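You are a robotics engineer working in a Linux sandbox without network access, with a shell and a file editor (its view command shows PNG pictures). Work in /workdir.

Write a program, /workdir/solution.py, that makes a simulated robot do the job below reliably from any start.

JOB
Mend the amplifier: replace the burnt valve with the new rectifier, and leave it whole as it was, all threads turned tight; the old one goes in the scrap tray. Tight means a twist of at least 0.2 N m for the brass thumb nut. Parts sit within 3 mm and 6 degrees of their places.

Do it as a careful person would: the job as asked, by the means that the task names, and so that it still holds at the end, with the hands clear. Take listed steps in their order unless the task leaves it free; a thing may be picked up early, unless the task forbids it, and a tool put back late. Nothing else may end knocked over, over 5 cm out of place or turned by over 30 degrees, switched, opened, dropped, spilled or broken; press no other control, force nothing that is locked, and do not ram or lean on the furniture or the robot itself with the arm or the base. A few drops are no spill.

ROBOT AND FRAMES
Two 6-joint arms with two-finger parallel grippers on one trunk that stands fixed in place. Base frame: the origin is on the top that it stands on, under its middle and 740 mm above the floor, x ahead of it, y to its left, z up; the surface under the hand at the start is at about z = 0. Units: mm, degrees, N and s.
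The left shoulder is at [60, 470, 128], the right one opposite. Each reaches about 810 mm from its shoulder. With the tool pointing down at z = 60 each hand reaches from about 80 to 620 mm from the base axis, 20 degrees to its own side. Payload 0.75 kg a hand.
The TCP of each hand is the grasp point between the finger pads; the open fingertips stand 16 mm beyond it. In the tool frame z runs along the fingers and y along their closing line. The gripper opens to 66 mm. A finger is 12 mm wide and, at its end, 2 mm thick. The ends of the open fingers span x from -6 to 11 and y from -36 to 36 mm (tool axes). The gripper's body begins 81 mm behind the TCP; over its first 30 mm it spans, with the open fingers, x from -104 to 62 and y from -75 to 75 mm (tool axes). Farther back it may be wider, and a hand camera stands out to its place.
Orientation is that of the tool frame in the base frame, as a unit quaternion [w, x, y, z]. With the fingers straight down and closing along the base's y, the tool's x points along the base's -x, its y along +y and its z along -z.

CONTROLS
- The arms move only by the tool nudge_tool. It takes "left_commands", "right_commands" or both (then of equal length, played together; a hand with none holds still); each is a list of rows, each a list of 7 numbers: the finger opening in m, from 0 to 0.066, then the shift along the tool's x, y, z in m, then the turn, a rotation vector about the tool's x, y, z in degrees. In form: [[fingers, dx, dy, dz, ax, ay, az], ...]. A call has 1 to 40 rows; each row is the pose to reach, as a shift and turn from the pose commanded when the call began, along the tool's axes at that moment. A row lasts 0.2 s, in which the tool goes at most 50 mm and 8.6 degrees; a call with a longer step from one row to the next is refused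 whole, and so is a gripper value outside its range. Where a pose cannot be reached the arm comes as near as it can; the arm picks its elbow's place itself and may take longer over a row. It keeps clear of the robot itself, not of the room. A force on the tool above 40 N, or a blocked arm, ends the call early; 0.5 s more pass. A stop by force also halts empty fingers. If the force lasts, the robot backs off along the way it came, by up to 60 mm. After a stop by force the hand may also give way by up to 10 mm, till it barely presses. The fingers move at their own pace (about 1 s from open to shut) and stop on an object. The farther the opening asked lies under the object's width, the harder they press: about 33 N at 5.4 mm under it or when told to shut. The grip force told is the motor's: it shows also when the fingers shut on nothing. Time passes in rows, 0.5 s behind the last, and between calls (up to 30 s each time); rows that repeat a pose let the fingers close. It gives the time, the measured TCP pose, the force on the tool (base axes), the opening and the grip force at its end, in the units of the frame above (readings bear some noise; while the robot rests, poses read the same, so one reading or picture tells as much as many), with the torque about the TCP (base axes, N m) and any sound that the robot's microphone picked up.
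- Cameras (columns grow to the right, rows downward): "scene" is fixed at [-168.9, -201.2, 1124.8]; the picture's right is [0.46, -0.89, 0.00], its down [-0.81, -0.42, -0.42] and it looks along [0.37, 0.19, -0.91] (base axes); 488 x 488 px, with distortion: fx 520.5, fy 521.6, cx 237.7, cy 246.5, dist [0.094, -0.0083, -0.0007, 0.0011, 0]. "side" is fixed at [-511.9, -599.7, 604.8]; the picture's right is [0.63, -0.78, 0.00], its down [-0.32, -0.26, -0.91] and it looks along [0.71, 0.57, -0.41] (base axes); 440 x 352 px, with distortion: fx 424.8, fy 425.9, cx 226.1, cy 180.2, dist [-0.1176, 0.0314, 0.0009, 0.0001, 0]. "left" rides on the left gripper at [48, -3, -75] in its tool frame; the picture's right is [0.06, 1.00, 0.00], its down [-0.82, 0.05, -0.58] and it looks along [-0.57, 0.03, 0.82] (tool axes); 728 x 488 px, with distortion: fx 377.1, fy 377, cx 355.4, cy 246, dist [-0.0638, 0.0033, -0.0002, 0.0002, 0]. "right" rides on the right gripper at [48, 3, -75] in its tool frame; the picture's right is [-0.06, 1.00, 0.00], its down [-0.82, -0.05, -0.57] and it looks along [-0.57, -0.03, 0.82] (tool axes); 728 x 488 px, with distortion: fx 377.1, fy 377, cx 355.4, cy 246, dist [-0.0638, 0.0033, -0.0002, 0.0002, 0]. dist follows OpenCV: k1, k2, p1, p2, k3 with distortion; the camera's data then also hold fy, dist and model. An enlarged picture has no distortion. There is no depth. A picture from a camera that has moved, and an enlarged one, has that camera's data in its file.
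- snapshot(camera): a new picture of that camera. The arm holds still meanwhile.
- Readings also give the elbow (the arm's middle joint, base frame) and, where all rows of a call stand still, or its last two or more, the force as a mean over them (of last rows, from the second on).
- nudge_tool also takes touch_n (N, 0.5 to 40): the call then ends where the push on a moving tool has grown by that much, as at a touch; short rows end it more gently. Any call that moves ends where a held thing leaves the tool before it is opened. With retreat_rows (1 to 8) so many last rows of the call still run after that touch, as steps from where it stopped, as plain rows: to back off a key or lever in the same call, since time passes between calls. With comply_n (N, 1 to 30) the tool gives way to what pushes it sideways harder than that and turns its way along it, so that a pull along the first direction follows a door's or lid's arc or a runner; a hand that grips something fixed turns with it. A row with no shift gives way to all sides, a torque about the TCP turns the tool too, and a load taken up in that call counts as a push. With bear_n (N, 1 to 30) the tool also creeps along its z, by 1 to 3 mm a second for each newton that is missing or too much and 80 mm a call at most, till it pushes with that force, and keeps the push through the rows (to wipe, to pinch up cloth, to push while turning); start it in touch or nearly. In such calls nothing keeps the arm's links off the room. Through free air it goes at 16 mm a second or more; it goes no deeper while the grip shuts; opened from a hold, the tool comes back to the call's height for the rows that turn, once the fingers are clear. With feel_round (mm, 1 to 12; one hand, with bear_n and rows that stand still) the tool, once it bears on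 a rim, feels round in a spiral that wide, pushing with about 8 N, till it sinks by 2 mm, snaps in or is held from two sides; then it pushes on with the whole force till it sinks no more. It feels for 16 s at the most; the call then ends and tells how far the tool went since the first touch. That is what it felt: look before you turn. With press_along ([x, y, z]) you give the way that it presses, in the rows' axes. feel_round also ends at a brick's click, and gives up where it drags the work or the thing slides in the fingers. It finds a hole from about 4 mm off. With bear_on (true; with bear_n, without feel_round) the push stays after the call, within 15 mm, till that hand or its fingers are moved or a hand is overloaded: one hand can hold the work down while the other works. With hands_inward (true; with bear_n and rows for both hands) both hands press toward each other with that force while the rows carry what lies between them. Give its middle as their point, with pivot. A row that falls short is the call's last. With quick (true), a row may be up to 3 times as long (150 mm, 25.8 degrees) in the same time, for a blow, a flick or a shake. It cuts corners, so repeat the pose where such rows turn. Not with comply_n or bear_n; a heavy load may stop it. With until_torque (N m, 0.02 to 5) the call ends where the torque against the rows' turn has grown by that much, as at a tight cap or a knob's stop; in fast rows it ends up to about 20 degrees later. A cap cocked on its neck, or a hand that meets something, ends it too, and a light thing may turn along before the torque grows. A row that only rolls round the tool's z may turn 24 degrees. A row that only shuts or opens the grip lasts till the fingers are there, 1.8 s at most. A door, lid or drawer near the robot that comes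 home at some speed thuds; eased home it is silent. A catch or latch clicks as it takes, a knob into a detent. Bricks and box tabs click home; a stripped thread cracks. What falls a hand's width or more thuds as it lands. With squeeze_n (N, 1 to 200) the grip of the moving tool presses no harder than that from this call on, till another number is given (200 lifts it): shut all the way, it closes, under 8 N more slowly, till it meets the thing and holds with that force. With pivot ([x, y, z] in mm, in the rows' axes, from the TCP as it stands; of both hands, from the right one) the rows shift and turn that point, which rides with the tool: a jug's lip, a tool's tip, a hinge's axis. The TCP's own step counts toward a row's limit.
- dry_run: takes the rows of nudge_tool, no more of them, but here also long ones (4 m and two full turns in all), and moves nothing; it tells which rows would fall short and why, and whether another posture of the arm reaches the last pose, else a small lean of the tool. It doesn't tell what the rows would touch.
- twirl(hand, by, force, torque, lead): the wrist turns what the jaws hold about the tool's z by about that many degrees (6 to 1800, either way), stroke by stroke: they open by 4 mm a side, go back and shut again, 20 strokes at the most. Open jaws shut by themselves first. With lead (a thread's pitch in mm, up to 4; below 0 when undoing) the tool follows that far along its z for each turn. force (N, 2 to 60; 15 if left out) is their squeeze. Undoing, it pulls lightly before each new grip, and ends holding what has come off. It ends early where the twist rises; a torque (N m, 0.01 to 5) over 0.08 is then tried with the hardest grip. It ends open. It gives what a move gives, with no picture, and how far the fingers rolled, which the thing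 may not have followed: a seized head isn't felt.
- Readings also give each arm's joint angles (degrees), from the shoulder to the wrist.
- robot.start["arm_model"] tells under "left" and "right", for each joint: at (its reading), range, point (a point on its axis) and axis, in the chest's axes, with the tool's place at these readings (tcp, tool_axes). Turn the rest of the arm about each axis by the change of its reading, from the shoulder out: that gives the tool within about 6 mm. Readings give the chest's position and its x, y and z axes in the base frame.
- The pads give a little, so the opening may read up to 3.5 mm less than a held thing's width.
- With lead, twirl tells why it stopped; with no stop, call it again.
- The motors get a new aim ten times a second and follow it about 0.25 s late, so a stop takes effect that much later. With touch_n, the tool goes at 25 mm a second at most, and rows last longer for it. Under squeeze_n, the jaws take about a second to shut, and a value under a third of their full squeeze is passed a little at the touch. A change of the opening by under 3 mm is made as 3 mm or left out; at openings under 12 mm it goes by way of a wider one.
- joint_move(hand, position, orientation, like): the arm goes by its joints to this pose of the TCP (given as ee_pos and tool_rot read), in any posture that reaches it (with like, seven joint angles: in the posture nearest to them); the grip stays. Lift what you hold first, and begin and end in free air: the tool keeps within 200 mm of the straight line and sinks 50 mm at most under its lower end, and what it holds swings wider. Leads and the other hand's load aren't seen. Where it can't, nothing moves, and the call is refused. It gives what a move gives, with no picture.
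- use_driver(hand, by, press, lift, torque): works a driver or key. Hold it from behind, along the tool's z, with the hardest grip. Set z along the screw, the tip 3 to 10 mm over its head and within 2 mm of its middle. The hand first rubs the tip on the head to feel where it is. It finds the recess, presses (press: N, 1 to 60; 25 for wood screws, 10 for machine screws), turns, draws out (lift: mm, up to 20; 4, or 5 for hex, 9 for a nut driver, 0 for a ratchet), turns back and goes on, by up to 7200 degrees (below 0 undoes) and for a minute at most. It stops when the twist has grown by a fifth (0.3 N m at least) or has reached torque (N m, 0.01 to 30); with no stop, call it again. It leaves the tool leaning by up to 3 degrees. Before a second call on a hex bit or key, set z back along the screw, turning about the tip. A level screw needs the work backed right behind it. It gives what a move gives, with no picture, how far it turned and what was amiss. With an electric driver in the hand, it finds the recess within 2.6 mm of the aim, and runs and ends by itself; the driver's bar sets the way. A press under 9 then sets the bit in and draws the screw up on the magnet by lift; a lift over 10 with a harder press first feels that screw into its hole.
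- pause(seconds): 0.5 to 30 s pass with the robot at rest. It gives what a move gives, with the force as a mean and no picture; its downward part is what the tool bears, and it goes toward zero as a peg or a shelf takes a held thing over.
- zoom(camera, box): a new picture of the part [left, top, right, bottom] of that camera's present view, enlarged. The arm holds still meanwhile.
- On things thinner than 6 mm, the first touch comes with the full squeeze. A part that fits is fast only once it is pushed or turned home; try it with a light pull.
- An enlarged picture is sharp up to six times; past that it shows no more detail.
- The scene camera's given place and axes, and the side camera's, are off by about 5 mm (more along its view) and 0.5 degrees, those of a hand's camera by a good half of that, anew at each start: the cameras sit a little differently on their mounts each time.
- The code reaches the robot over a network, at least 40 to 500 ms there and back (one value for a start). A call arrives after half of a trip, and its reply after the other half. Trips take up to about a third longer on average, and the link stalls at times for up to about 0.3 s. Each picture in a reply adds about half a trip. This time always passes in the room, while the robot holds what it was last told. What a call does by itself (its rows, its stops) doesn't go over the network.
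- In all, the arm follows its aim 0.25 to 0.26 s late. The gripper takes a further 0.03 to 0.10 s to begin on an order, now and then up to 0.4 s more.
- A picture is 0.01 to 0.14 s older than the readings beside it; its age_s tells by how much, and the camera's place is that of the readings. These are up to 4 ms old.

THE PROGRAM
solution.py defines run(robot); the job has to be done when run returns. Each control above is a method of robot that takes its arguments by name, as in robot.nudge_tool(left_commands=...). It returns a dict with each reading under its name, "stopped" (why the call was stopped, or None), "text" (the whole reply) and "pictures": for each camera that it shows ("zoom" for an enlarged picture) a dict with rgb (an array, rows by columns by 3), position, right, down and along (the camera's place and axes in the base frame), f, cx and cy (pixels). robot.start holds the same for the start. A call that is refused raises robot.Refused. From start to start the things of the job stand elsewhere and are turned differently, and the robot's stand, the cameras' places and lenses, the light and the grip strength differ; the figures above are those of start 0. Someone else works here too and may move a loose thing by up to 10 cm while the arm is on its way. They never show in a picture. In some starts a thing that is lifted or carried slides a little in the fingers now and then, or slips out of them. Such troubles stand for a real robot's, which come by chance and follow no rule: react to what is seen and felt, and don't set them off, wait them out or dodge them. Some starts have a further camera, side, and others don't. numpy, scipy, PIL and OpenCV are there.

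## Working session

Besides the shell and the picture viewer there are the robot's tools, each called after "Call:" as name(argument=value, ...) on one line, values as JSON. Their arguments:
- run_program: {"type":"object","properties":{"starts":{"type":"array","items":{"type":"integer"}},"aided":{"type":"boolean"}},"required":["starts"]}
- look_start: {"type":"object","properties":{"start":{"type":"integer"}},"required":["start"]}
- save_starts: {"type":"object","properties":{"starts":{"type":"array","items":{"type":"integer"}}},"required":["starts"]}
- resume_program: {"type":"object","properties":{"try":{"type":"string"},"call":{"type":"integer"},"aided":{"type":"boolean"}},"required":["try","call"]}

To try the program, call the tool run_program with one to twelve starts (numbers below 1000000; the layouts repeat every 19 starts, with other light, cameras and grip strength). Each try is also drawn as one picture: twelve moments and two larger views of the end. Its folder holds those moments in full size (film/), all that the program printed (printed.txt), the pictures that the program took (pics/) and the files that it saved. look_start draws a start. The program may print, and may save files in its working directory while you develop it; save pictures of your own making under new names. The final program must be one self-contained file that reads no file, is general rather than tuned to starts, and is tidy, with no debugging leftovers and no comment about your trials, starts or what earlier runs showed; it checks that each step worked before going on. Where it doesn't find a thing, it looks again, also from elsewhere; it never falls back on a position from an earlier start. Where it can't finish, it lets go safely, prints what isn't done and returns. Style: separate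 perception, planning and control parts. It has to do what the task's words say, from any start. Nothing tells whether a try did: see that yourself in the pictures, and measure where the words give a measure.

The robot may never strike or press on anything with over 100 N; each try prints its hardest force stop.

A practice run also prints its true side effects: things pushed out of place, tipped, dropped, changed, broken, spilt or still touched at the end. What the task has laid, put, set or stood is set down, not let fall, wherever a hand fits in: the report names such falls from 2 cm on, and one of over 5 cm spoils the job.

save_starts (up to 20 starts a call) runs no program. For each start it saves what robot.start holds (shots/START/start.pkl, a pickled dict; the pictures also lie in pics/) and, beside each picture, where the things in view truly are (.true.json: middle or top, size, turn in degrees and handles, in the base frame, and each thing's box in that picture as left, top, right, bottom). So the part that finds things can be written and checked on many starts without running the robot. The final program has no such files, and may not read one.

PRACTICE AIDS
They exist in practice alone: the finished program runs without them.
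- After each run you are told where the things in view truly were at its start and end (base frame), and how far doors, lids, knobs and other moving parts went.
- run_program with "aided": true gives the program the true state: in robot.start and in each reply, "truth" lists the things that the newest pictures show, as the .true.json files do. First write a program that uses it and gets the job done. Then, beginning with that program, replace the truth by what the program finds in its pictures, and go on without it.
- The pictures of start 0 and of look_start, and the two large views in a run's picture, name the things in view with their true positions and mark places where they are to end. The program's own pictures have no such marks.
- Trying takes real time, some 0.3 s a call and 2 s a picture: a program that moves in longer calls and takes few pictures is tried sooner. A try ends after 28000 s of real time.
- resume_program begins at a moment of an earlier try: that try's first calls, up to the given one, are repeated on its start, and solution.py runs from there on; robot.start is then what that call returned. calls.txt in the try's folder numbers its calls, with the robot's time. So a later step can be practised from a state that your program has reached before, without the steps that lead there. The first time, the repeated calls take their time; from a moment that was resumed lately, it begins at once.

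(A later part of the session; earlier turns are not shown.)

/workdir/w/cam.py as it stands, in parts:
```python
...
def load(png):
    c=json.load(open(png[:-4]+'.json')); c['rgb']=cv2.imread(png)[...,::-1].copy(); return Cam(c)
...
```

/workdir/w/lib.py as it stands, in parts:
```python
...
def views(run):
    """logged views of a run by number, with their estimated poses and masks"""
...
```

```bash
cd /workdir; awk '$1>=325 && $1<=375' runs/050_start112/log.txt | cut -c1-190 | head -150
```

```text
 325   825  . r [  -0.9 -115.6  104.4] z [-0.  -0.2] f105.4 F [-0.1 -7.9 -1.6] Tz 0.10 w 23.5 gf 32.6 
 326   825 pic 57 right 
 326   825 sight R True 0.38/55 0.88/126 moved [ 0.4 -1.5  0.4 -0.6  0.4  1.2]
 326   825 >check_hold  R pic57 ([ 0.  0. 13.],22)
 327   825  pic 58 right zoom
 327   825 =check_hold -> None held T([-2.6  0.  18.9] b-59.2 z[ 0.2  0.5 -1. ]) at T([  -2.9 -114.6   85.4] b-14.2 z[0.1 0.2 1. ]) 
 327   825   fits 0.92/66 0.92/66 0.92/66 0.92/66 0.18/13 0.33/24 0.92/66 0.68/49
 327   825 >travel  R T([  -0.3 -116.4  101.5] b-82.0 z[-1.   7.3 -1. ])
 328   828  . r [  -0.2 -113.6  101.8] z [-1.   6.9] f97.9 F [ 1.4  9.  -0.4] Tz 0.12 w 23.5 gf 33.3 
 329   829 . r [  -0.4 -113.1  102.7] z [-1.1  7.2] f97.8 F [0.8 7.4 1.1] Tz 0.09 w 35.6 gf 0.0 
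 330   832 #### DROP right [  -0. -116.  102.]
 330   832 >search  R right thumb nut
 330   832  >look_at  R [  -0.8 -109.5   60. ] 170 84.57
 330   832   >travel  R T([   1.8 -128.2  147.8] b-95.4 z[ 1.1 11.9 -1. ]) 66.00
 331   833    . r [   2.4 -128.4  148. ] z [ 1. 12.] f84.6 F [1.6 7.2 0.3] Tz 0.04 w 65.9 gf 0.1 
 332   833   pic 59 right 
 332   833   sight R True 0.77/345 moved [ 1.2 -0.2  0.3  0.4  0.5  0.1]
 332   833  =look_at -> pic59  
 332   833  =spot  right thumb nut pic59 -> True mid [-23.  -87.2  58.2] true [-30. -80.  58.] yaw 74.0 tilt 171 
 332   833    fits 0.15/13 0.09/8 0.17/13 0.10/12 0.10/10 0.08/10 0.15/15 0.13/11 0.10/13 0.18/18 0.11/10 0.19/19
 332   833 >take_nut  R right thumb nut
 332   833  >pick_nut  R right thumb nut
 332   833   >approach  R right thumb nut  55 20
 332   833    =nut_grip R  right thumb nut -> (T([-25.5 -92.3  73. ] b-120.0 z[21.3 36.9 -0.7]),40)  
 332   833    >travel  R T([ -46.  -127.7  109.8] b-120.0 z[21.3 36.9 -0.7]) 40
 333   841     . r [ -46.3 -128.   112.2] z [21.6 36.9] f59.8 F [-2.1  7.2 -1.3] Tz -0.05 w 40.0 gf 0.1 
 334   841    pic 60 right 
 334   841    sight R True 0.52/176 0.77/259 moved [-1.1 -2.8  0.3  0.6  1.2  1. ]
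 334   841    =spot  right thumb nut pic60 -> True mid [-23.3 -87.   58.5] true [-30. -80.  58.] yaw 74.0 tilt 171 
 334   841      fits 0.61/19 0.74/17 0.68/17 0.33/12 0.75/18 0.74/17 0.59/16 0.29/22 0.29/5 0.29/10 0.50/10 0.30/7
 334   841    >settle R T([ -33.6 -104.8   86.7] b-122.0 z[22.1 36.4 -0.7]) within=0.70
 335   847     . r [ -32.7 -103.9   88.9] z [22.  36.8] f58.0 F [ 0.4 -6.   1.8] Tz -0.06 w 40.0 gf 0.0 
 336   848     . r [ -33.8 -103.7   88. ] z [22.3 36.4] f57.7 F [ 1.7 -4.7  0.8] Tz -0.08 w 40.0 gf 0.1 
 337   849     . r [ -34.2 -104.    87.5] z [22.2 36.3] f58.3 F [ 1.7 -2.6 -0.9] Tz 0.10 w 40.0 gf 0.1 
 338   850     . r [ -34.3 -104.9   86.9] z [22.2 36. ] f59.0 F [ 0.6 -2.7 -1.3] Tz 0.09 w 40.0 gf 0.1 
 338   850    =settle -> 0.68  
 339   850    pic 61 right 
 339   850    =stays right thumb nut pic61 -> True  
 340   852    . r [-26.3 -98.   77.6] z [22.2 36.2] f58.4 F [-0.3 -5.5  2.9] Tz -0.04 w 40.0 gf 0.0 
 340   852   =approach -> T([-25.9 -92.1  73.3] b-122.0 z[22.1 36.4 -0.7])  cpu7
 340   852   >grasp  R right thumb nut
 341   855    . r [-28.3 -98.   80. ] z [22.4 36.2] f57.8 F [ 0.4 -1.2 -1. ] Tz 0.04 w 0.0 gf 25.9 stopped in row 2 (right hand): the held thing left the tool; the commanded pose is now the 
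 341   855    !! TROUBLE the fingers have missed the right thumb nut
 341   855 RECOVER 341: the fingers have missed the right thumb nut @fetch>take_nut>pick_nut>grasp
 342   856 . l [115.7 383.4 348.7] z [-0.7 -0.2] f-0.3 F [-0.7  1.2 -0.1] Tz -0.02 w 44.5 gf 0.2 
 342   856 . r [-28.3 -98.1  80.1] z [22.4 36.2] f57.8 F [ 0.4 -1.2 -0.6] Tz 0.05 w 0.0 gf 25.5 
 343   857 . r [-28.3 -98.   80.1] z [22.4 36.2] f57.7 F [ 0.4 -1.   0.3] Tz -0.05 w 0.0 gf 25.8 
 344   859 . r [-28.8 -95.5  81.9] z [22.2 36.9] f58.3 F [-1.4  2.9  1. ] Tz -0.07 w 34.0 gf 0.1 
 345   861 . r [-29.8 -96.3 113.9] z [21.9 36.8] f58.9 F [ 0.   0.4 -4.5] Tz 0.06 w 34.0 gf 0.0 
 345   861 >search  R right thumb nut
 345   861  >look_at  R [-23.3 -87.   60. ] 170 138.25
 345   861   >travel  R T([ -22.7 -105.9  147.8] b-101.8 z[ 2.4 11.7 -1. ]) 66.00
 346   865    . r [ -22.4 -106.7  151.4] z [ 2.7 11.7] f78.2 F [-0.7  1.1  3.2] Tz 0.05 w 65.9 gf 0.1 
 347   865   pic 62 right 
 347   865   sight R True 0.66/283 moved [-0.7 -1.6 -1.  -0.3  0.1  0.3]
 347   865  =look_at -> pic62  
 347   865  =spot  right thumb nut pic62 -> True mid [-20.  -84.   57.5] true [-27. -78.  59.] yaw 65.0 tilt 169 
 347   865    fits 0.15/15 0.08/7 0.15/13 0.06/8 0.12/14 0.10/12 0.08/9 0.10/8 0.11/9 0.09/10 0.10/8 0.09/10
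 347   865 >take_nut  R right thumb nut
 347   865  >pick_nut  R right thumb nut
 347   865   >approach  R right thumb nut  55 20
 347   865    =nut_grip R  right thumb nut -> (T([-22.6 -88.9  73. ] b-120.0 z[21.3 36.9 -0.7]),40)  cpu3
 347   865    >travel  R T([ -43.  -124.3  109.8] b-120.0 z[21.3 36.9 -0.7]) 40
 348   873     . r [ -41.2 -122.6  109.9] z [21.5 36.9] f59.5 F [-1.5  6.4 -1.2] Tz -0.04 w 40.0 gf 0.0 
 349   873    pic 63 right 
 349   873    sight R True 0.64/227 moved [-0.1 -0.7 -0.4  0.5  0.2  0.3]
 349   873    =spot  right thumb nut pic63 -> True mid [-20.2 -85.5  58. ] true [-27. -78.  59.] yaw 65.0 tilt 169 
 349   873      fits 0.28/26 0.25/22 0.36/31 0.39/48 0.24/29 0.88/107 0.16/19 0.20/25 0.22/28 0.31/27 0.21/19 0.17/21
 349   873    >settle R T([ -31.3 -100.3   88.1] b-115.7 z[22.8 32.8 -0.7]) within=0.70
 350   877     . r [ -33.2 -101.6   88.3] z [22.5 33.2] f63.9 F [ 1.7 -6.6  0. ] Tz 0.00 w 40.0 gf 0.1 
 351   878     . r [ -31.8 -100.6   89. ] z [22.7 33.3] f64.3 F [ 0.1 -2.   0.8] Tz -0.03 w 40.0 gf 0.1 
 351   878    =settle -> 0.58  
 352   878    pic 64 right 
 352   878    =stays right thumb nut pic64 -> True  
 353   880    . r [-31.7 -99.7  90.2] z [22.7 33.6] f64.3 F [ 0.3 -2.3  1.9] Tz -0.06 w 40.0 gf 0.2 
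 353   880    !! TROUBLE something is in the way of the right hand
 353   880 RECOVER 353: something is in the way of the right hand @fetch>take_nut>pick_nut>approach>close_in
 354   882 . l [115.7 383.4 348.7] z [-0.7 -0.2] f-0.3 F [-0.7  0.1  0.5] Tz -0.01 w 44.5 gf 0.0 
 354   882 . r [-31.7 -99.6  90.1] z [22.7 33.6] f64.3 F [-0.1 -2.4  1.9] Tz -0.06 w 40.0 gf 0.1 
 355   883 . r [-30.8 -99.3  90.4] z [23.  33.7] f64.2 F [ 0.7 -0.8  2.2] Tz 0.09 w 40.0 gf 0.0 
 356   884 . r [-30.9 -99.5  90.1] z [23.  33.6] f64.1 F [ 0.7 -0.7 -0.5] Tz 0.12 w 50.0 gf 0.1 
 357   886 . r [ -30.7 -100.7  121.6] z [23.3 32.9] f64.3 F [ 0.2 -0.1 -6.1] Tz 0.05 w 50.0 gf 0.0 
 357   886 >take_nut  R right thumb nut
 357   886  >pick_nut  R right thumb nut
 357   886   >approach  R right thumb nut  55 20
 357   886    =nut_grip R  right thumb nut -> (T([-21.3 -91.2  73. ] b-105.0 z[11.  41.1 -0.7]),40)  cpu3
 357   886    >travel  R T([ -31.9 -130.7  109.8] b-105.0 z[11.  41.1 -0.7]) 40
 358   890     . r [ -31.9 -129.5  112.7] z [10.9 41.5] f74.8 F [-0.6  6.3 -0.7] Tz -0.01 w 40.0 gf 0.1 
 359   890    pic 65 right 
 359   890    sight R True 0.66/224 moved [-0.3 -0.4 -0.3  0.   0.   0.2]
 359   890    =spot  right thumb nut pic65 -> True mid [-20.6 -85.8  57.9] true [-27. -78.  59.] yaw 65.0 tilt 169 
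 359   890      fits 0.31/29 0.36/31 0.27/23 0.35/44 0.73/89 0.89/108 0.19/23 0.21/20 0.21/18 0.26/32 0.25/30 0.23/20
 359   890    >settle R T([ -25.8 -106.    86.1] b-105.8 z[11.6 41.2 -0.7]) within=0.70
 360   895     . r [ -27.2 -108.5   86.4] z [11.5 41.1] f74.3 F [-0.8 -5.5  2.2] Tz -0.04 w 40.0 gf 0.1 
 361   896     . r [ -26.2 -105.2   86.3] z [11.7 41.4] f74.2 F [ 0.4 -5.9  0.8] Tz 0.14 w 40.0 gf 0.0 
 362   897     . r [ -26.  -104.3   86.8] z [11.7 41.5] f74.3 F [-1.2 -5.4  1.9] Tz -0.05 w 40.0 gf 0.1 
 363   898     . r [ -25.8 -104.7   85.8] z [11.8 41.3] f74.8 F [ 0.1 -3.7  2.2] Tz 0.07 w 40.0 gf 0.1 
 364   899     . r [ -25.4 -106.1   83.7] z [11.8 40.7] f74.3 F [ 0.7 -6.  -0.6] Tz -0.06 w 40.0 gf 0.0 
 364   899    =settle -> 0.42  
 365   899    pic 66 right 
 365   899    =stays right thumb nut pic66 -> True  
 366   901    . r [-22.5 -91.8  72.3] z [11.8 40.9] f73.7 F [-0.5 -5.7  3.4] Tz -0.04 w 40.0 gf 0.0 
 366   901   =approach -> T([-21.8 -91.6  72.8] b-105.8 z[11.6 41.2 -0.7])  cpu5
 366   901   >grasp  R right thumb nut
 367   902    . r [-22.2 -89.6  73.7] z [11.4 41.4] f73.7 F [-0.5 -1.8  2. ] Tz 0.00 w 23.5 gf 32.7 
 368   904   . r [-22.8 -89.  100.9] z [11.2 41.6] f74.6 F [-0.2  0.1 -4.4] Tz 0.02 w 23.1 gf 33.1 
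 368   904  =pick_nut -> False  cpu5
 368   904  =nut_place R   ([-122.6   86.7   11.9],[ 101.3 -280.    13.5]) -> T([ -51.3 -319.9   13.9] b12.8 z[ 11.4 -55.9  -0.1])  
 368   904  >set_down  R T([ -51.3 -319.9   13.9] b12.8 z[ 11.4 -55.9  -0.1]) 44 55
 368   904   >travel  R T([ -50.  -312.    48.1] b-90.0 z[ -0.  -36.8  -0.8])
 369   909    . r [ -42.3 -306.5  104. ] z [  3. -32.] f85.7 F [ 0.5 -6.7 -1.2] Tz -0.04 w 23.0 gf 32.6 
 370   910    . r [ -49.8 -310.7   50.3] z [ -0.1 -36.9] f89.9 F [-0.5  0.8  2. ] Tz -0.02 w 23.0 gf 32.9 
 371   910   pic 67 right 
 371   910   sight R False 0.00/0 0.00/0 moved [ 0.  0.  0.  0. -0. -0.]
 371   910   >check_hold  R pic67
 371   910   =check_hold -> None held T([6.1 0.7 7.2] b-105.9 z[40.8 -9.   0.7]) at T([ -50.3 -320.1   48. ] b9.8 z[  8.9 -56.5  -0.1]) 
 371   910     fits 0.88/109 0.15/19 0.28/25 0.40/49 0.87/108 0.88/109 0.88/109
 371   910   >settle R T([ -51.  -310.6   27.8] b-87.6 z[  1.6 -35.3  -0.8]) within=2.00 twist=3.00
 372   913    . r [ -51.3 -309.6   27.7] z [  1.8 -35.4] f92.7 F [-0.7  1.1  2.6] Tz -0.04 w 23.0 gf 33.0 
 372   913   =settle -> 1.08  
 372   913   >touch_down R T([ -51.  -310.6   15.8] b-87.6 z[  1.6 -35.3  -0.8]) 6 10
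 373   914    . r [ -51.5 -310.    21.2] z [  1.4 -35.2] f92.5 F [-0.3  1.2  2.4] Tz 0.08 w 23.0 gf 33.3 
 374   915    . r [ -51.5 -311.3   19.9] z [  1.6 -35.2] f92.1 F [1.1 2.1 2.2] Tz 0.04 w 23.0 gf 33.1 
 375   916    . r [ -51.3 -311.7   18. ] z [  1.6 -35.5] f92.1 F [-0.4 -4.5  1.1] Tz -0.07 w 23.0 gf 33.2 
```

```bash
cd /workdir; cat > /tmp/a.py <<'E'
import pickle,sys
V=pickle.load(open(sys.argv[1]+'/views.pkl','rb'))
last=None
for v in V:
    t=v['truth'].get('amplifier chassis')
    s=(t['centre'],t['yaw']) if t else None
    if s!=last: print(v['no'],v['call'],s); last=s
E
cat w/lib.py | head -60; OMP_NUM_THREADS=1 python3 /tmp/a.py runs/050_start112
```

```text
import glob,sys,pickle,json,os,time
src=''.join(open(f).read() for f in sorted(glob.glob('/workdir/src/*.py')))+open('/workdir/w/dev.py').read()
exec(compile(src,'src','exec'),globals())
def load_state(f):
    n,t,k,o=pickle.load(open(f,'rb')); return _dec(o,None,{})
def load_pic(f):
    f=f[:-4] if f.endswith('.png') else f
    d=json.load(open(f+'.json')); d['rgb']=cv2.imread(f+'.png')[:,:,::-1]; return d
def draw(view,model,T,im=None,col=(255,0,255),k=1):
    im=np.ascontiguousarray(view.image.astype(np.uint8)[:,:,::-1]) if im is None else im
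    rows,px,n=seen_edges(view,model,T)
    for p in px: cv2.circle(im,(int(p[0]*16),int(p[1]*16)),int(14*k),col,-1,cv2.LINE_AA,4)
    return im
sys.path.insert(0,'/workdir/w'); from mont import mont
exec(open('/workdir/w/steps.py').read())
class Fake: pass
def layout(s):
    T={}
    for f in glob.glob(f'/workdir/shots/{s}/pics/*.true.json'):
        for t in json.load(open(f))['things']: T[t['name']]=t
    st=pickle.load(open(f'/workdir/shots/{s}/start.pkl','rb')); A=np.r_[T['valve cage']['centre'][:2],0]
    arms=[Arm(None,k,st) for k in('left','right')]
    for a in arms: a.bench=pose(A)
    r=Fake(); r.truth=T; return st,T,A,arms,mkroom(r,A)
def logged(run):
    L=pickle.load(open(f'/workdir/runs/{run}/log.pkl','rb')); fs=sorted([f for f in glob.glob(f'/workdir/runs/{run}/pics/*.png') if not f.split('/')[-1].startswith('000_')],key=lambda f:int(f.split('/')[-1].split('_')[0]))
    pos=[np.array(json.load(open(f[:-4]+'.json'))['f']) for f in fs]
    off=max(range(-1,4),key=lambda o:sum(0<=l[1]+o<len(fs) and (('zoom' in fs[l[1]+o])==('zoom' in l[0])) for l in L)+.1*o)
    out=[]
    for l in L:
        f=fs[l[1]+off]
        v=View(load_pic(f)).at(inverse(l[3])@l[2]); raw=v.at(l[2])
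        for h in finger_hulls(max(l[4],0)): v=v.without(h,5*v.focal[0]/377)
        v=v.at(l[2]); v.raw=raw; v.hand=l[3]; v.tag=l[0]; v.more=l[5:]; v.file=f; out.append(v)
    return out
def views(run):
    """logged views of a run by number, with their estimated poses and masks"""
    L=pickle.load(open(f'/workdir/runs/{run}/views.pkl','rb')); fs={}
    for f in glob.glob(f'/workdir/runs/{run}/pics/*.png'):
        if not f.split('/')[-1].startswith('000_'): fs[f]=json.load(open(f[:-4]+'.json'))
    class V(dict):
        def __missing__(s,no):
            l=next(l for l in L if l['no']==no); ks=sorted(fs,key=lambda f:int(f.split('/')[-1].split('_')[0]))
            c=[f for f in ks if np.allclose(fs[f]['position'],l['pos'],atol=.06) and abs(fs[f]['f']-l['f'])<1]
            f=min(c,key=lambda f:abs(int(f.split('/')[-1].split('_')[0])-no))
            v=View(load_pic(f)).at(inverse(l['hand'])@l['pose']); shape={'valve cage':Cage(),'rectifier':Valve(''),'burnt valve':Valve('')}.get(l['load'],Nut(''))
            for h in finger_hulls(max(l['width'],0))+([carry(l['held'],shape.points)] if l['load'] else []): v=v.without(h,5*v.focal[0]/377)
            v=v.at(l['pose']); v.l=l; v.file=f; v.no=no; s[no]=v; return v
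    out=V(); out.L=L; return out
def sheet(vs,out='/tmp/m.png',cols=2,scale=1):
    ims=[v if isinstance(v,np.ndarray) else np.ascontiguousarray(v.image.astype(np.uint8)[:,:,::-1]) for v in vs]
    ims=[cv2.resize(i,(int(728*scale),int(488*scale)),interpolation=cv2.INTER_AREA) for i in ims]
    for i,v in zip(ims,vs):
        if hasattr(v,'no'): cv2.putText(i,str(v.no),(4,18),0,.6,(0,255,255),2)
    ims+=[ims[0]*0]*(-len(ims)%cols); cv2.imwrite(out,np.vstack([np.hstack(ims[i:i+cols]) for i in range(0,len(ims),cols)]))
2 5 ([155.0, 60.0, 56.0], -90.0)
41 242 ([152.0, 65.0, 56.0], -93.0)
```

```bash
cd /workdir; awk '$1>=376 && $1<=440' runs/050_start112/log.txt | grep -v fits | cut -c1-170 | head -150
```

```text
 376   917    . r [ -51.3 -311.5   15.7] z [  1.6 -35.5] f92.1 F [-0.3 -5.2  1.4] Tz -0.13 w 23.0 gf 32.8 
 377   918    . r [ -51.4 -311.4   14.6] z [  1.6 -35.5] f92.1 F [-0.5 -4.9  2. ] Tz -0.06 w 23.0 gf 33.3 
 378   919    . r [ -51.5 -310.3   13.2] z [  1.6 -35.3] f92.2 F [-1.4  3.8  7.1] Tz 0.00 w 23.0 gf 32.8 
 379   920    . r [ -51.5 -310.3   12.9] z [  1.6 -35.3] f92.2 F [-0.4  4.7  8.7] Tz -0.10 w 22.8 gf 32.2 
 379   920   =touch_down -> -2.85  
 379   920   >let_go  R 44 T([ -51.7 -319.6   13.9] b12.8 z[ 11.4 -55.9  -0.1])
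 380   921    . r [ -51.4 -310.4   13. ] z [  1.6 -35.3] f92.1 F [-0.3  3.1 -1.2] Tz -0.02 w 22.8 gf 33.0 
 381   922    . r [ -51.4 -310.5   12.9] z [  1.6 -35.3] f92.2 F [ 0.4  4.5 -0.9] Tz -0.01 w 23.7 gf 3.8 
 382   924    . r [ -50.5 -310.6   13. ] z [  1.5 -35.3] f92.0 F [ 0.2 -2.1  0.5] Tz 0.03 w 31.6 gf 0.0 
 383   925    . r [ -48.6 -310.6   13.3] z [  1.6 -35.3] f91.8 F [1.3 1.7 0.7] Tz 0.00 w 43.4 gf 0.1 
 384   927   . r [ -52.7 -280.    54.7] z [  1.4 -35.5] f92.0 F [-0.7 -1.4 -4. ] Tz -0.01 w 43.7 gf 0.0 
 385   927   pic 68 right 
 385   927   sight R False 0.00/0 0.00/0 moved [ 0.  0.  0. -0. -0. -0.]
 385   927   =spot  right thumb nut pic68 -> True mid [ -51.4 -325.6   11.1] true [ -64. -320.   12.] yaw 7.0 tilt 90 
 385   927  >pick_nut  R right thumb nut
 385   927   >approach  R right thumb nut  55 20
 385   927    =nut_grip R  right thumb nut -> (T([ -51.7 -323.6   22.6] b-80.6 z[-0.  0. -1.]),40)  
 385   927    >travel  R T([ -51.7 -323.6   77.6] b-80.6 z[-0.  0. -1.]) 40
 386   931     . r [ -48.2 -322.3   80.2] z [0.4 0.4] f99.5 F [-2.1  5.3  0.1] Tz -0.09 w 39.8 gf 0.1 
 387   931    pic 69 right 
 387   931    sight R False 0.60/33 moved [ 0.  0.  0. -0. -0. -0.]
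 387   931    =spot  right thumb nut pic69 -> False mid [ -51.4 -325.6   11.1] true [ -64. -320.   12.] yaw 7.0 tilt 90 
 387   931    >search  R right thumb nut
 387   931     >look_at  R [ -51.4 -325.6   10. ] 170 44.37
 387   931      >travel  R T([ -34.8 -315.5   97.7] b-135.6 z[-8.5 -8.3 -1. ]) 66.00
 388   935       . r [ -35.  -315.6   95.1] z [-8.6 -8.3] f44.5 F [-1.3 -5.6 -2. ] Tz 0.12 w 65.7 gf 0.0 
 389   935      pic 70 right 
 389   935      sight R False 1.00/22 1.00/21 moved [ 0.  0.  0.  0.  0. -0.]
 389   935     =look_at -> pic70  
 389   935     =spot  right thumb nut pic70 -> True mid [ -51.8 -328.1   12.2] true [ -64. -320.   12.] yaw 7.0 tilt 90 
 389   935    =nut_grip R  right thumb nut -> (T([ -52.1 -326.1   23.7] b-80.6 z[-0.  0. -1.]),40)  
 389   935    >travel  R T([ -52.1 -326.1   78.7] b-80.6 z[-0.  0. -1.]) 40
 390   939     . r [ -53.3 -325.7   80.7] z [-0.3  0.3] f99.2 F [-0.1  4.7  0.1] Tz -0.14 w 39.8 gf 0.1 
 391   939    pic 71 right 
 391   939    sight R False 0.65/48 moved [ 0.  0.  0. -0. -0. -0.]
 391   939    =spot  right thumb nut pic71 -> True mid [ -51.5 -327.1   11. ] true [ -64. -320.   12.] yaw 7.0 tilt 90 
 391   939    >settle R T([ -51.8 -325.2   42.5] b-80.1 z[-0.  0. -1.]) within=0.70
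 392   943     . r [ -53.  -324.    43.9] z [ 0.1 -0.1] f100.3 F [-1.2  1.1  3.4] Tz -0.09 w 39.8 gf 0.0 
 393   944     . r [ -51.7 -325.2   43.2] z [ 0.5 -0.3] f100.1 F [-0.2 -0.3  0.9] Tz 0.09 w 39.8 gf 0.0 
 393   944    =settle -> 0.13  
 394   944    pic 72 right 
 394   944    =stays right thumb nut pic72 -> True  
 395   946    . r [ -50.2 -325.3   24. ] z [-0.  -0.3] f99.6 F [-2.1  1.1  3.5] Tz -0.02 w 39.8 gf 0.0 
 395   946   =approach -> T([ -51.8 -325.2   22.5] b-80.1 z[-0.  0. -1.])  cpu4
 395   946   >grasp  R right thumb nut
 396   947    . r [ -50.  -325.6   22.9] z [-0.1 -0.1] f99.5 F [-0.8  2.3  4.7] Tz 0.05 w 22.7 gf 32.7 
 397   948   . r [ -48.7 -326.8   52.4] z [-0.4  0.3] f99.5 F [-1.7 -0.8 -5.4] Tz -0.05 w 22.7 gf 33.0 
 397   948  =pick_nut -> False  cpu4
 397   948  =nut_place R   ([-122.6   86.7   11.9],[ 101.3 -280.    13.5]) -> T([ -50.  -316.5   10. ] b-179.7 z[  0.3 -44.1   0.6])  
 397   948  >set_down  R T([ -50.  -316.5   10. ] b-179.7 z[  0.3 -44.1   0.6]) 44 55
 397   948   >travel  R T([ -50.  -312.    51.1] b-90.0 z[  0.  -36.8  -0.8])
 398   951    . r [ -51.5 -308.9   50.1] z [  0.  -36.6] f89.5 F [ 0.6 -5.4  0.2] Tz 0.09 w 22.7 gf 32.4 
 399   951   pic 73 right 
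 399   951   sight R False 0.00/0 0.00/0 moved [ 0.  0.  0.  0. -0. -0.]
 399   951   >check_hold  R pic73
 399   951   =check_hold -> None held T([-6.1 -0.1 12.9] b90.3 z[57.3  0.3  0. ]) at T([ -51.8 -312.7   36.5] b179.5 z[ -0.7 -44.5   0.6]) 
 399   951   >settle R T([ -50.1 -312.8   35.8] b-89.2 z[ -0.  -37.1  -0.8]) within=2.00 twist=3.00
 400   953    . r [ -51.  -313.1   36.3] z [  0.  -37.5] f90.6 F [-0.5  0.8  2.1] Tz -0.06 w 22.7 gf 33.0 
 400   953   =settle -> 1.05  
 400   953   >touch_down R T([ -50.1 -312.8   23.8] b-89.2 z[ -0.  -37.1  -0.8]) 6 10
 401   954    . r [ -51.  -313.3   28.6] z [ -0.  -37.1] f91.3 F [-0.6  0.6  1.7] Tz -0.02 w 22.7 gf 33.5 
 402   955    . r [ -50.  -313.1   26.5] z [  0.1 -37.3] f91.1 F [ 0.7 -5.1 -0.1] Tz 0.04 w 22.7 gf 33.2 
 403   956    . r [ -49.9 -312.5   25.9] z [  0.  -37.1] f90.9 F [-0.2  5.5 -1.4] Tz 0.06 w 22.7 gf 33.3 
 404   957    . r [ -50.2 -313.4   23.7] z [ -0.  -37.3] f90.9 F [-0.3  0.1  1.9] Tz 0.10 w 22.7 gf 32.9 
 405   958    . r [ -50.1 -313.1   22.3] z [ -0.1 -37.2] f90.9 F [-0.4 -0.1  2. ] Tz 0.07 w 22.7 gf 32.9 
 406   959    . r [ -50.2 -313.    20.4] z [ -0.1 -37.2] f90.8 F [-0.8  1.6  2.5] Tz 0.13 w 22.7 gf 33.2 
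 407   960    . r [ -50.5 -313.1   18.2] z [  0.  -37.2] f90.5 F [0.5 2.  3.4] Tz 0.03 w 22.7 gf 33.1 
 408   961    . r [ -50.5 -313.2   18. ] z [  0.  -37.2] f90.6 F [-0.2  4.2  8. ] Tz -0.13 w 22.7 gf 32.9 
 408   961   =touch_down -> -5.79  
 408   961   >let_go  R 44 T([ -50.4 -316.9   10. ] b-179.7 z[  0.3 -44.1   0.6])
 409   962    . r [ -50.5 -313.3   18.1] z [  0.  -37.2] f90.6 F [0.9 2.5 0.5] Tz 0.08 w 22.7 gf 32.2 
 410   963    . r [ -50.6 -313.4   18.1] z [  0.  -37.2] f90.6 F [0.8 1.7 0.7] Tz 0.05 w 23.4 gf 5.7 
 411   964    . r [ -50.9 -313.1   17.9] z [ -0.1 -37.2] f90.5 F [ 0.2  0.1 -0.3] Tz 0.00 w 31.5 gf 0.0 
 412   966    . r [ -50.8 -313.    17.9] z [ -0.1 -37.2] f90.4 F [ 0.3 -1.6  0.3] Tz -0.02 w 44.5 gf 0.1 
 413   968   . r [ -50.8 -278.8   59.5] z [ -0.  -37.3] f90.5 F [-0.3 -4.7  0.1] Tz -0.09 w 44.5 gf 0.1 
 414   968   pic 74 right 
 414   968   sight R False 0.00/0 0.00/0 moved [ 0.  0.  0. -0. -0. -0.]
 414   968   =spot  right thumb nut pic74 -> True mid [ -50.3 -314.4    5. ] true [ -62. -308.    7.] yaw -70.0 tilt 0 
 414   968  >pick_nut  R right thumb nut
 414   968   >approach  R right thumb nut  55 20
 414   968    =nut_grip R  right thumb nut -> (T([ -50.3 -313.9   17.5] b-90.0 z[ 0.  0. -1.]),40)  
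 414   968    >travel  R T([ -50.3 -313.9   72.5] b-90.0 z[ 0.  0. -1.]) 40
 415   972     . r [ -50.4 -313.4   73.4] z [-0.  -0.3] f89.9 F [0.4 4.6 0.1] Tz 0.11 w 40.5 gf 0.0 
 416   972    pic 75 right 
 416   972    sight R False 0.73/46 moved [ 0.  0.  0.  0. -0. -0.]
 416   972    =spot  right thumb nut pic75 -> True mid [ -50.3 -315.3    5.3] true [ -62. -308.    7.] yaw -70.0 tilt 0 
 416   972    >settle R T([ -50.3 -314.8   37.9] b-90.0 z[ 0. -0. -1.]) within=0.70
 417   975     . r [ -50.2 -316.2   37.2] z [-0.1 -0.1] f89.9 F [0.1 2.1 3.4] Tz -0.02 w 40.5 gf 0.1 
 418   976     . r [ -50.5 -315.4   36.5] z [0.2 0.3] f90.3 F [-0.6  0.7  2.8] Tz -0.05 w 40.5 gf 0.1 
 418   976    =settle -> 0.64  
 419   976    pic 76 right 
 419   976    =stays right thumb nut pic76 -> True  
 420   978    . r [ -48.3 -314.4   17.2] z [-0.3  0.1] f89.3 F [-0.9  0.9  3.6] Tz -0.04 w 40.5 gf 0.1 
 420   978   =approach -> T([ -50.3 -314.8   17.9] b-90.0 z[ 0. -0. -1.])  
 420   978   >settle R T([ -50.3 -314.8   17.9] b-90.0 z[ 0. -0. -1.]) within=1.00 twist=3.00
 421   979    . r [ -49.7 -315.7   15.9] z [-0.6 -0.3] f88.9 F [ 0.5 -0.6  0.2] Tz 0.08 w 40.5 gf 0.0 
 422   980    . r [ -49.9 -315.8   15.8] z [-0.7 -0.3] f88.5 F [ 0.2 -1.1  0.4] Tz 0.14 w 40.5 gf 0.1 
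 423   981    . r [ -50.5 -314.6   15.9] z [-0.8  0.1] f88.4 F [0.1 4.5 0.6] Tz 0.02 w 40.5 gf 0.1 
 423   981   =settle -> 0.28  
 423   981   >grasp  R right thumb nut
 424   983    . r [ -50.6 -314.7   15.9] z [-0.8  0. ] f88.4 F [1.1 1.7 1.2] Tz 0.08 w 22.7 gf 32.6 
 425   984   . r [ -50.4 -316.4   46.1] z [-0.7 -0. ] f88.4 F [ 0.8 -0.8 -4.4] Tz 0.02 w 22.7 gf 32.5 
 425   984  =pick_nut -> True  
 425   984 >travel  R T([   0. -112.  108.] b-75.0 z[-0.  0. -1.])
 426   986  . r [ -35.9 -203.5  119. ] z [-0.5  0.1] f97.6 F [ 1.1 -0.5 -0.3] Tz 0.01 w 0.0 gf 22.9 stopped in row 5 (right hand): the held thing left the tool; the comma
 426   986  !! TROUBLE the right thumb nut has slipped out of the fingers
 426   986 =nut_place R   ([-122.6   86.7   11.9],[ 101.3 -280.    13.5]) -> T([ -49.9 -237.7    0.2] b1.6 z[-0.8  0.   1. ])  
 426   986 >set_down  R T([ -49.9 -237.7    0.2] b1.6 z[-0.8  0.   1. ]) 44 55
 426   986  >travel  R T([ -50.  -237.    45.2] b-90.0 z[-0.  0. -1.])
 427   988   . r [ -48.5 -236.1   45.5] z [-0. -0.] f90.4 F [0.8 1.8 2.5] Tz 0.13 w 0.0 gf 22.9 
 427   988   !! TROUBLE the right thumb nut has slipped out of the fingers
 427   988 RECOVER 427: the right thumb nut has slipped out of the fingers @park_nut>set_down>travel>follow>send>command
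 428   990 . l [115.7 383.4 348.7] z [-0.7 -0.2] f-0.3 F [-0.1  0.1  0. ] Tz -0.01 w 44.5 gf 0.1 
 428   990 . r [ -48.6 -236.7   44.7] z [0. 0.] f90.4 F [0.7 0.6 2.6] Tz 0.14 w 0.0 gf 23.2 
 429   991 . r [ -47.7 -237.    44.3] z [ 0.2 -0.1] f90.4 F [ 0.2  0.8 -1.8] Tz 0.03 w 0.0 gf 22.8 
 430   992 . r [ -48.  -237.4   44.4] z [ 0.1 -0.2] f90.4 F [-1.3 -0.1 -1.8] Tz -0.07 w 34.0 gf 0.1 
 431   994 . r [ -47.8 -239.1   77.3] z [ 0.2 -0.3] f90.4 F [ 0.4  0.2 -5.7] Tz 0.02 w 34.0 gf 0.1 
 431   994 =nut_place R   ([-122.6   86.7   11.9],[ 101.3 -280.    13.5]) -> T([ -49.9 -237.7   -1.1] b1.6 z[-0.8  0.   1. ])  
 431   994 >set_down  R T([ -49.9 -237.7   -1.1] b1.6 z[-0.8  0.   1. ]) 44 55
 431   994  >travel  R T([ -50. -237.   44.] b-90.0 z[-0.  0. -1.])
 432   995   . r [ -48.3 -235.8   49.8] z [0.1 0.3] f89.9 F [-0.2  0.8  2.4] Tz 0.13 w 34.0 gf 0.1 
 433   995  pic 77 right 
 433   995  sight R True 0.72/53 moved [ 0.3  0.6 -1.2 -0.  -0.1 -0.6]
 433   995  >check_hold  R pic77
 433   995 Traceback (most recent call last):
```

```bash
cd /workdir; awk '$1>=215 && $1<=250' runs/050_start112/log.txt | grep -v fits | cut -c1-200 | head -120; cat runs/050_start112/printed.txt | head -20
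```

```text
 215   660 . r [  22.7 -150.6  101.1] z [ 3.7 12. ] f73.3 F [ 0.7  4.1 -1.9] Tz 0.11 w 35.7 gf 0.2 
 216   663 #### DROP right [  23. -150.  103.]
 216   663 >search  R right thumb nut
 216   663  >look_at  R [  23.5 -146.3   10. ] 170 129.24
 216   663   >travel  R T([  30.8 -163.8   97.8] b-80.8 z[-1.9 11.8 -1. ]) 66.00
 217   665    . r [  30.1 -163.4   95.6] z [-2.  11.9] f98.7 F [ 2.   6.6 -1.7] Tz -0.05 w 65.7 gf 0.0 
 218   665   pic 37 right 
 218   665   sight R True 0.69/200 moved [-0.4  0.1  0.3 -0.  -0.  -0. ]
 218   665  =look_at -> pic37  
 218   665  =spot  right thumb nut pic37 -> True mid [  11.9 -165.6    6.6] true [  12. -166.    7.] yaw -23.0 tilt 180 
 218   665 >take_nut  R right thumb nut
 218   665  >pick_nut  R right thumb nut
 218   665   >approach  R right thumb nut  55 20
 218   665    =nut_grip R  right thumb nut -> (T([   7.7 -169.7   20.1] b-135.0 z[30.1 30.1 -0.7]),40)  
 218   665    >travel  R T([ -21.2 -198.6   56.9] b-135.0 z[30.1 30.1 -0.7]) 40
 219   671     . r [ -18.9 -198.9   56.9] z [30.4 30.4] f45.0 F [ 1.  -0.7  3. ] Tz -0.06 w 39.8 gf 0.1 
 220   671    pic 38 right 
 220   671    sight R True 0.86/157 moved [ 0.9  0.4  0.5 -0.1 -0.  -0. ]
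 220   671    =spot  right thumb nut pic38 -> True mid [  12.8 -164.4    6.9] true [  12. -166.    7.] yaw -23.0 tilt 180 
 220   671    >settle R T([  -1.9 -179.1   33.7] b-135.0 z[30.1 30.1 -0.7]) within=0.70
 221   675     . r [  -2.6 -180.8   35.5] z [30.3 29.9] f45.7 F [-0.1 -5.2  2.5] Tz -0.04 w 39.8 gf 0.0 
 222   676     . r [  -1.3 -179.2   36.2] z [30.3 30. ] f45.0 F [ 1.  -4.1  1.5] Tz -0.02 w 39.8 gf 0.0 
 222   676    =settle -> 0.60  
 223   676    pic 39 right 
 223   676    =stays right thumb nut pic39 -> True  
 224   678    . r [   8.3 -167.4   21.4] z [30.1 30.5] f44.7 F [-0.5 -5.1  2.7] Tz -0.04 w 39.8 gf 0.1 
 224   678   =approach -> T([   8.6 -168.5   20.4] b-135.0 z[30.1 30.1 -0.7])  
 224   678   >grasp  R right thumb nut
 225   680    . r [   8.7 -167.4   21.2] z [30.1 30.3] f44.1 F [ 0.9 -4.2  0.2] Tz -0.03 w 22.7 gf 33.0 
 226   681   . r [   9.1 -166.9   49.3] z [29.9 30.3] f44.5 F [-0.7  0.2 -4.9] Tz 0.06 w 22.7 gf 33.2 
 226   681  =pick_nut -> False  
 226   681  =nut_place R   ([-122.6   86.7   11.9],[ 101.3 -280.    13.5]) -> T([ -50.  -319.9   13.4] b1.9 z[  0.3 -57.3  -0. ])  
 226   681  >set_down  R T([ -50.  -319.9   13.4] b1.9 z[  0.3 -57.3  -0. ]) 44 55
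 226   681   >travel  R T([ -50.  -312.    46.8] b-90.0 z[ -0.  -36.8  -0.8])
 227   687    . r [ -30.6 -308.5   94.8] z [  8.2 -31.8] f76.9 F [-1.6 -5.1 -1.1] Tz -0.05 w 22.5 gf 33.4 
 228   689    . r [ -50.7 -313.3   52. ] z [  0.  -37.1] f90.2 F [-0.5  1.4  1.9] Tz -0.01 w 22.5 gf 33.0 
 229   689   pic 40 right 
 229   689   sight R False 0.00/0 0.00/0 moved [ 0.  0.  0.  0.  0. -0.]
 229   689   >check_hold  R pic40
 229   689   =check_hold -> None held T([ 0.7 -0.1 10.5] b-124.6 z[41.5 -0.3  0.7]) at T([ -50.7 -320.4   43.9] b3.7 z[  0.4 -57.2  -0.1]) 
 229   689   >settle R T([ -50.1 -312.4   32.7] b-89.9 z[  0.  -38.3  -0.7]) within=2.00 twist=3.00
 230   691    . r [ -50.6 -312.2   30.8] z [ -0.  -38.3] f90.3 F [-0.3 -5.5  0.5] Tz -0.03 w 22.5 gf 33.2 
 230   691   =settle -> 0.46  
 230   691   >touch_down R T([ -50.1 -312.4   20.7] b-89.9 z[  0.  -38.3  -0.7]) 6 10
 231   692    . r [ -50.1 -311.9   26.8] z [  0.1 -38.3] f90.0 F [0.  0.6 2.3] Tz 0.04 w 22.5 gf 33.1 
 232   693    . r [ -50.  -311.9   23.5] z [ -0.  -38.4] f89.9 F [-0.7  1.4  1.6] Tz -0.06 w 22.5 gf 33.6 
 233   694    . r [ -49.9 -310.9   22.8] z [ -0.  -38.2] f90.1 F [0.4 3.3 0.2] Tz -0.06 w 22.5 gf 33.0 
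 234   695    . r [ -50.1 -311.2   20.4] z [ -0.  -38.3] f90.2 F [-0.1  0.5  2.7] Tz 0.08 w 22.5 gf 33.1 
 235   696    . r [ -50.2 -311.6   19.3] z [  0.  -38.4] f90.3 F [0.5 3.5 7.5] Tz 0.06 w 22.5 gf 32.7 
 236   697    . r [ -50.2 -311.7   19.2] z [  0.  -38.4] f90.3 F [ 0.4  3.7 14.6] Tz 0.07 w 22.5 gf 33.1 
 236   697   =touch_down -> -1.54  
 236   697   >let_go  R 44 T([ -50.1 -319.3   13.4] b1.9 z[  0.3 -57.3  -0. ])
 237   698    . r [ -50.1 -311.8   19.3] z [  0.  -38.5] f90.2 F [-0.7 -5.7  2.9] Tz 0.02 w 22.5 gf 33.0 
 238   700    . r [ -50.  -311.7   19.3] z [ -0.  -38.5] f90.2 F [-1.1 -1.6  2.8] Tz -0.02 w 23.5 gf 3.6 
 239   701    . r [ -50.2 -311.4   19. ] z [ -0.1 -38.4] f90.2 F [-0.3 -1.4  1.6] Tz -0.04 w 31.5 gf 0.0 
 240   702    . r [ -50.2 -311.3   19. ] z [ -0.1 -38.4] f90.2 F [-0.9 -4.2  1.7] Tz -0.03 w 44.5 gf 0.1 
 241   704   . r [ -55.5 -293.9   53.3] z [  0.2 -42. ] f91.8 F [ -4.5 -30.   -7.6] Tz 0.79 w 44.5 gf 0.0 
 242   704   pic 41 right 
 242   704   sight R False 0.00/0 0.00/0 moved [ 0.  0.  0.  0.  0. -0.]
 242   704   =spot  right thumb nut pic41 -> True mid [ -49.5 -325.3   12. ] true [ -49. -326.   12.] yaw 0.0 tilt 90 
 242   704  >pick_nut  R right thumb nut
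 242   704   >approach  R right thumb nut  55 20
 242   704    =nut_grip R  right thumb nut -> (T([ -49.5 -323.3   23.5] b-89.9 z[-0.  0. -1.]),40)  
 242   704    >travel  R T([ -49.5 -323.3   78.5] b-89.9 z[-0.  0. -1.]) 40
 243   708     . r [ -43.9 -306.1   80.8] z [0.6 4.8] f88.8 F [-1.7  4.9  0. ] Tz -0.03 w 40.5 gf 0.0 
 244   708    pic 42 right 
 244   708    sight R True 0.27/49 0.73/105 moved [ 2.4 -1.2 -0.6 -0.3 -0.7 -0.9]
 244   708    =spot  right thumb nut pic42 -> True mid [ -45.1 -327.7   12.5] true [ -49. -326.   12.] yaw 0.0 tilt 90 
 244   708    >settle R T([ -45.  -325.7   44. ] b-90.9 z[-0. -0. -1.]) within=0.70
 245   713     . r [ -45.3 -324.5   45. ] z [0.1 0.7] f89.2 F [-0.1  0.7  2.7] Tz -0.04 w 40.5 gf 0.1 
 246   714     . r [ -45.6 -327.2   44.1] z [ 0.1 -0.2] f89.9 F [-0.7  0.1  0.2] Tz -0.03 w 40.5 gf 0.1 
 247   715     . r [ -45.  -324.7   43.8] z [0.3 0.5] f88.9 F [1.8 0.5 2.7] Tz 0.03 w 40.5 gf 0.0 
 248   716     . r [ -45.1 -326.6   43.6] z [ 0.3 -0. ] f88.9 F [1.2 2.5 0. ] Tz 0.08 w 40.5 gf 0.0 
 249   717     . r [ -44.8 -326.6   42.9] z [ 0.3 -0.1] f88.9 F [ 1.8 -1.2  2.4] Tz 0.08 w 40.5 gf 0.1 
 250   719     . r [ -45.5 -325.4   43. ] z [0.1 0.3] f88.7 F [0.7 1.  0.8] Tz 0.12 w 40.5 gf 0.1 
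 250   719    =settle -> 0.55  
drop right [  21. -131.  118.] ok 74 calls, tilt 1
drop right [  23. -150.  103.] ok 67 calls, tilt 2
drop right [  23. -152.   93.] ok 41 calls, tilt 1
341: the fingers have missed the right thumb nut @fetch>take_nut>pick_nut>grasp
353: something is in the way of the right hand @fetch>take_nut>pick_nut>approach>close_in
drop right [  -0. -116.  102.] FAILED the right thumb nut has slipped out of the fingers [-106. -259.   12.] 90
427: the right thumb nut has slipped out of the fingers @park_nut>set_down>travel>follow>send>command
, line 1996, in set_down
    self.check_hold(arm, self.sight(arm))
    ~~~~~~~~~~~~~~~^^^^^^^^^^^^^^^^^^^^^^
  File "solution.py", line 2806, in g
    try: return f(*a,**k)
                ~^^^^^^^^
  File "solution.py", line 2769, in g
    try: r=f(*a,**k)
           ~^^^^^^^^
  File "solution.py", line 1919, in check_hold
    fits = [fitted(view, arm.held, slide) for slide in [None] + slides]
            ~~~~~~^^^^^^^^^^^^^^^^^^^^^^^
  File "solution.py", line 1916, in fitted
```

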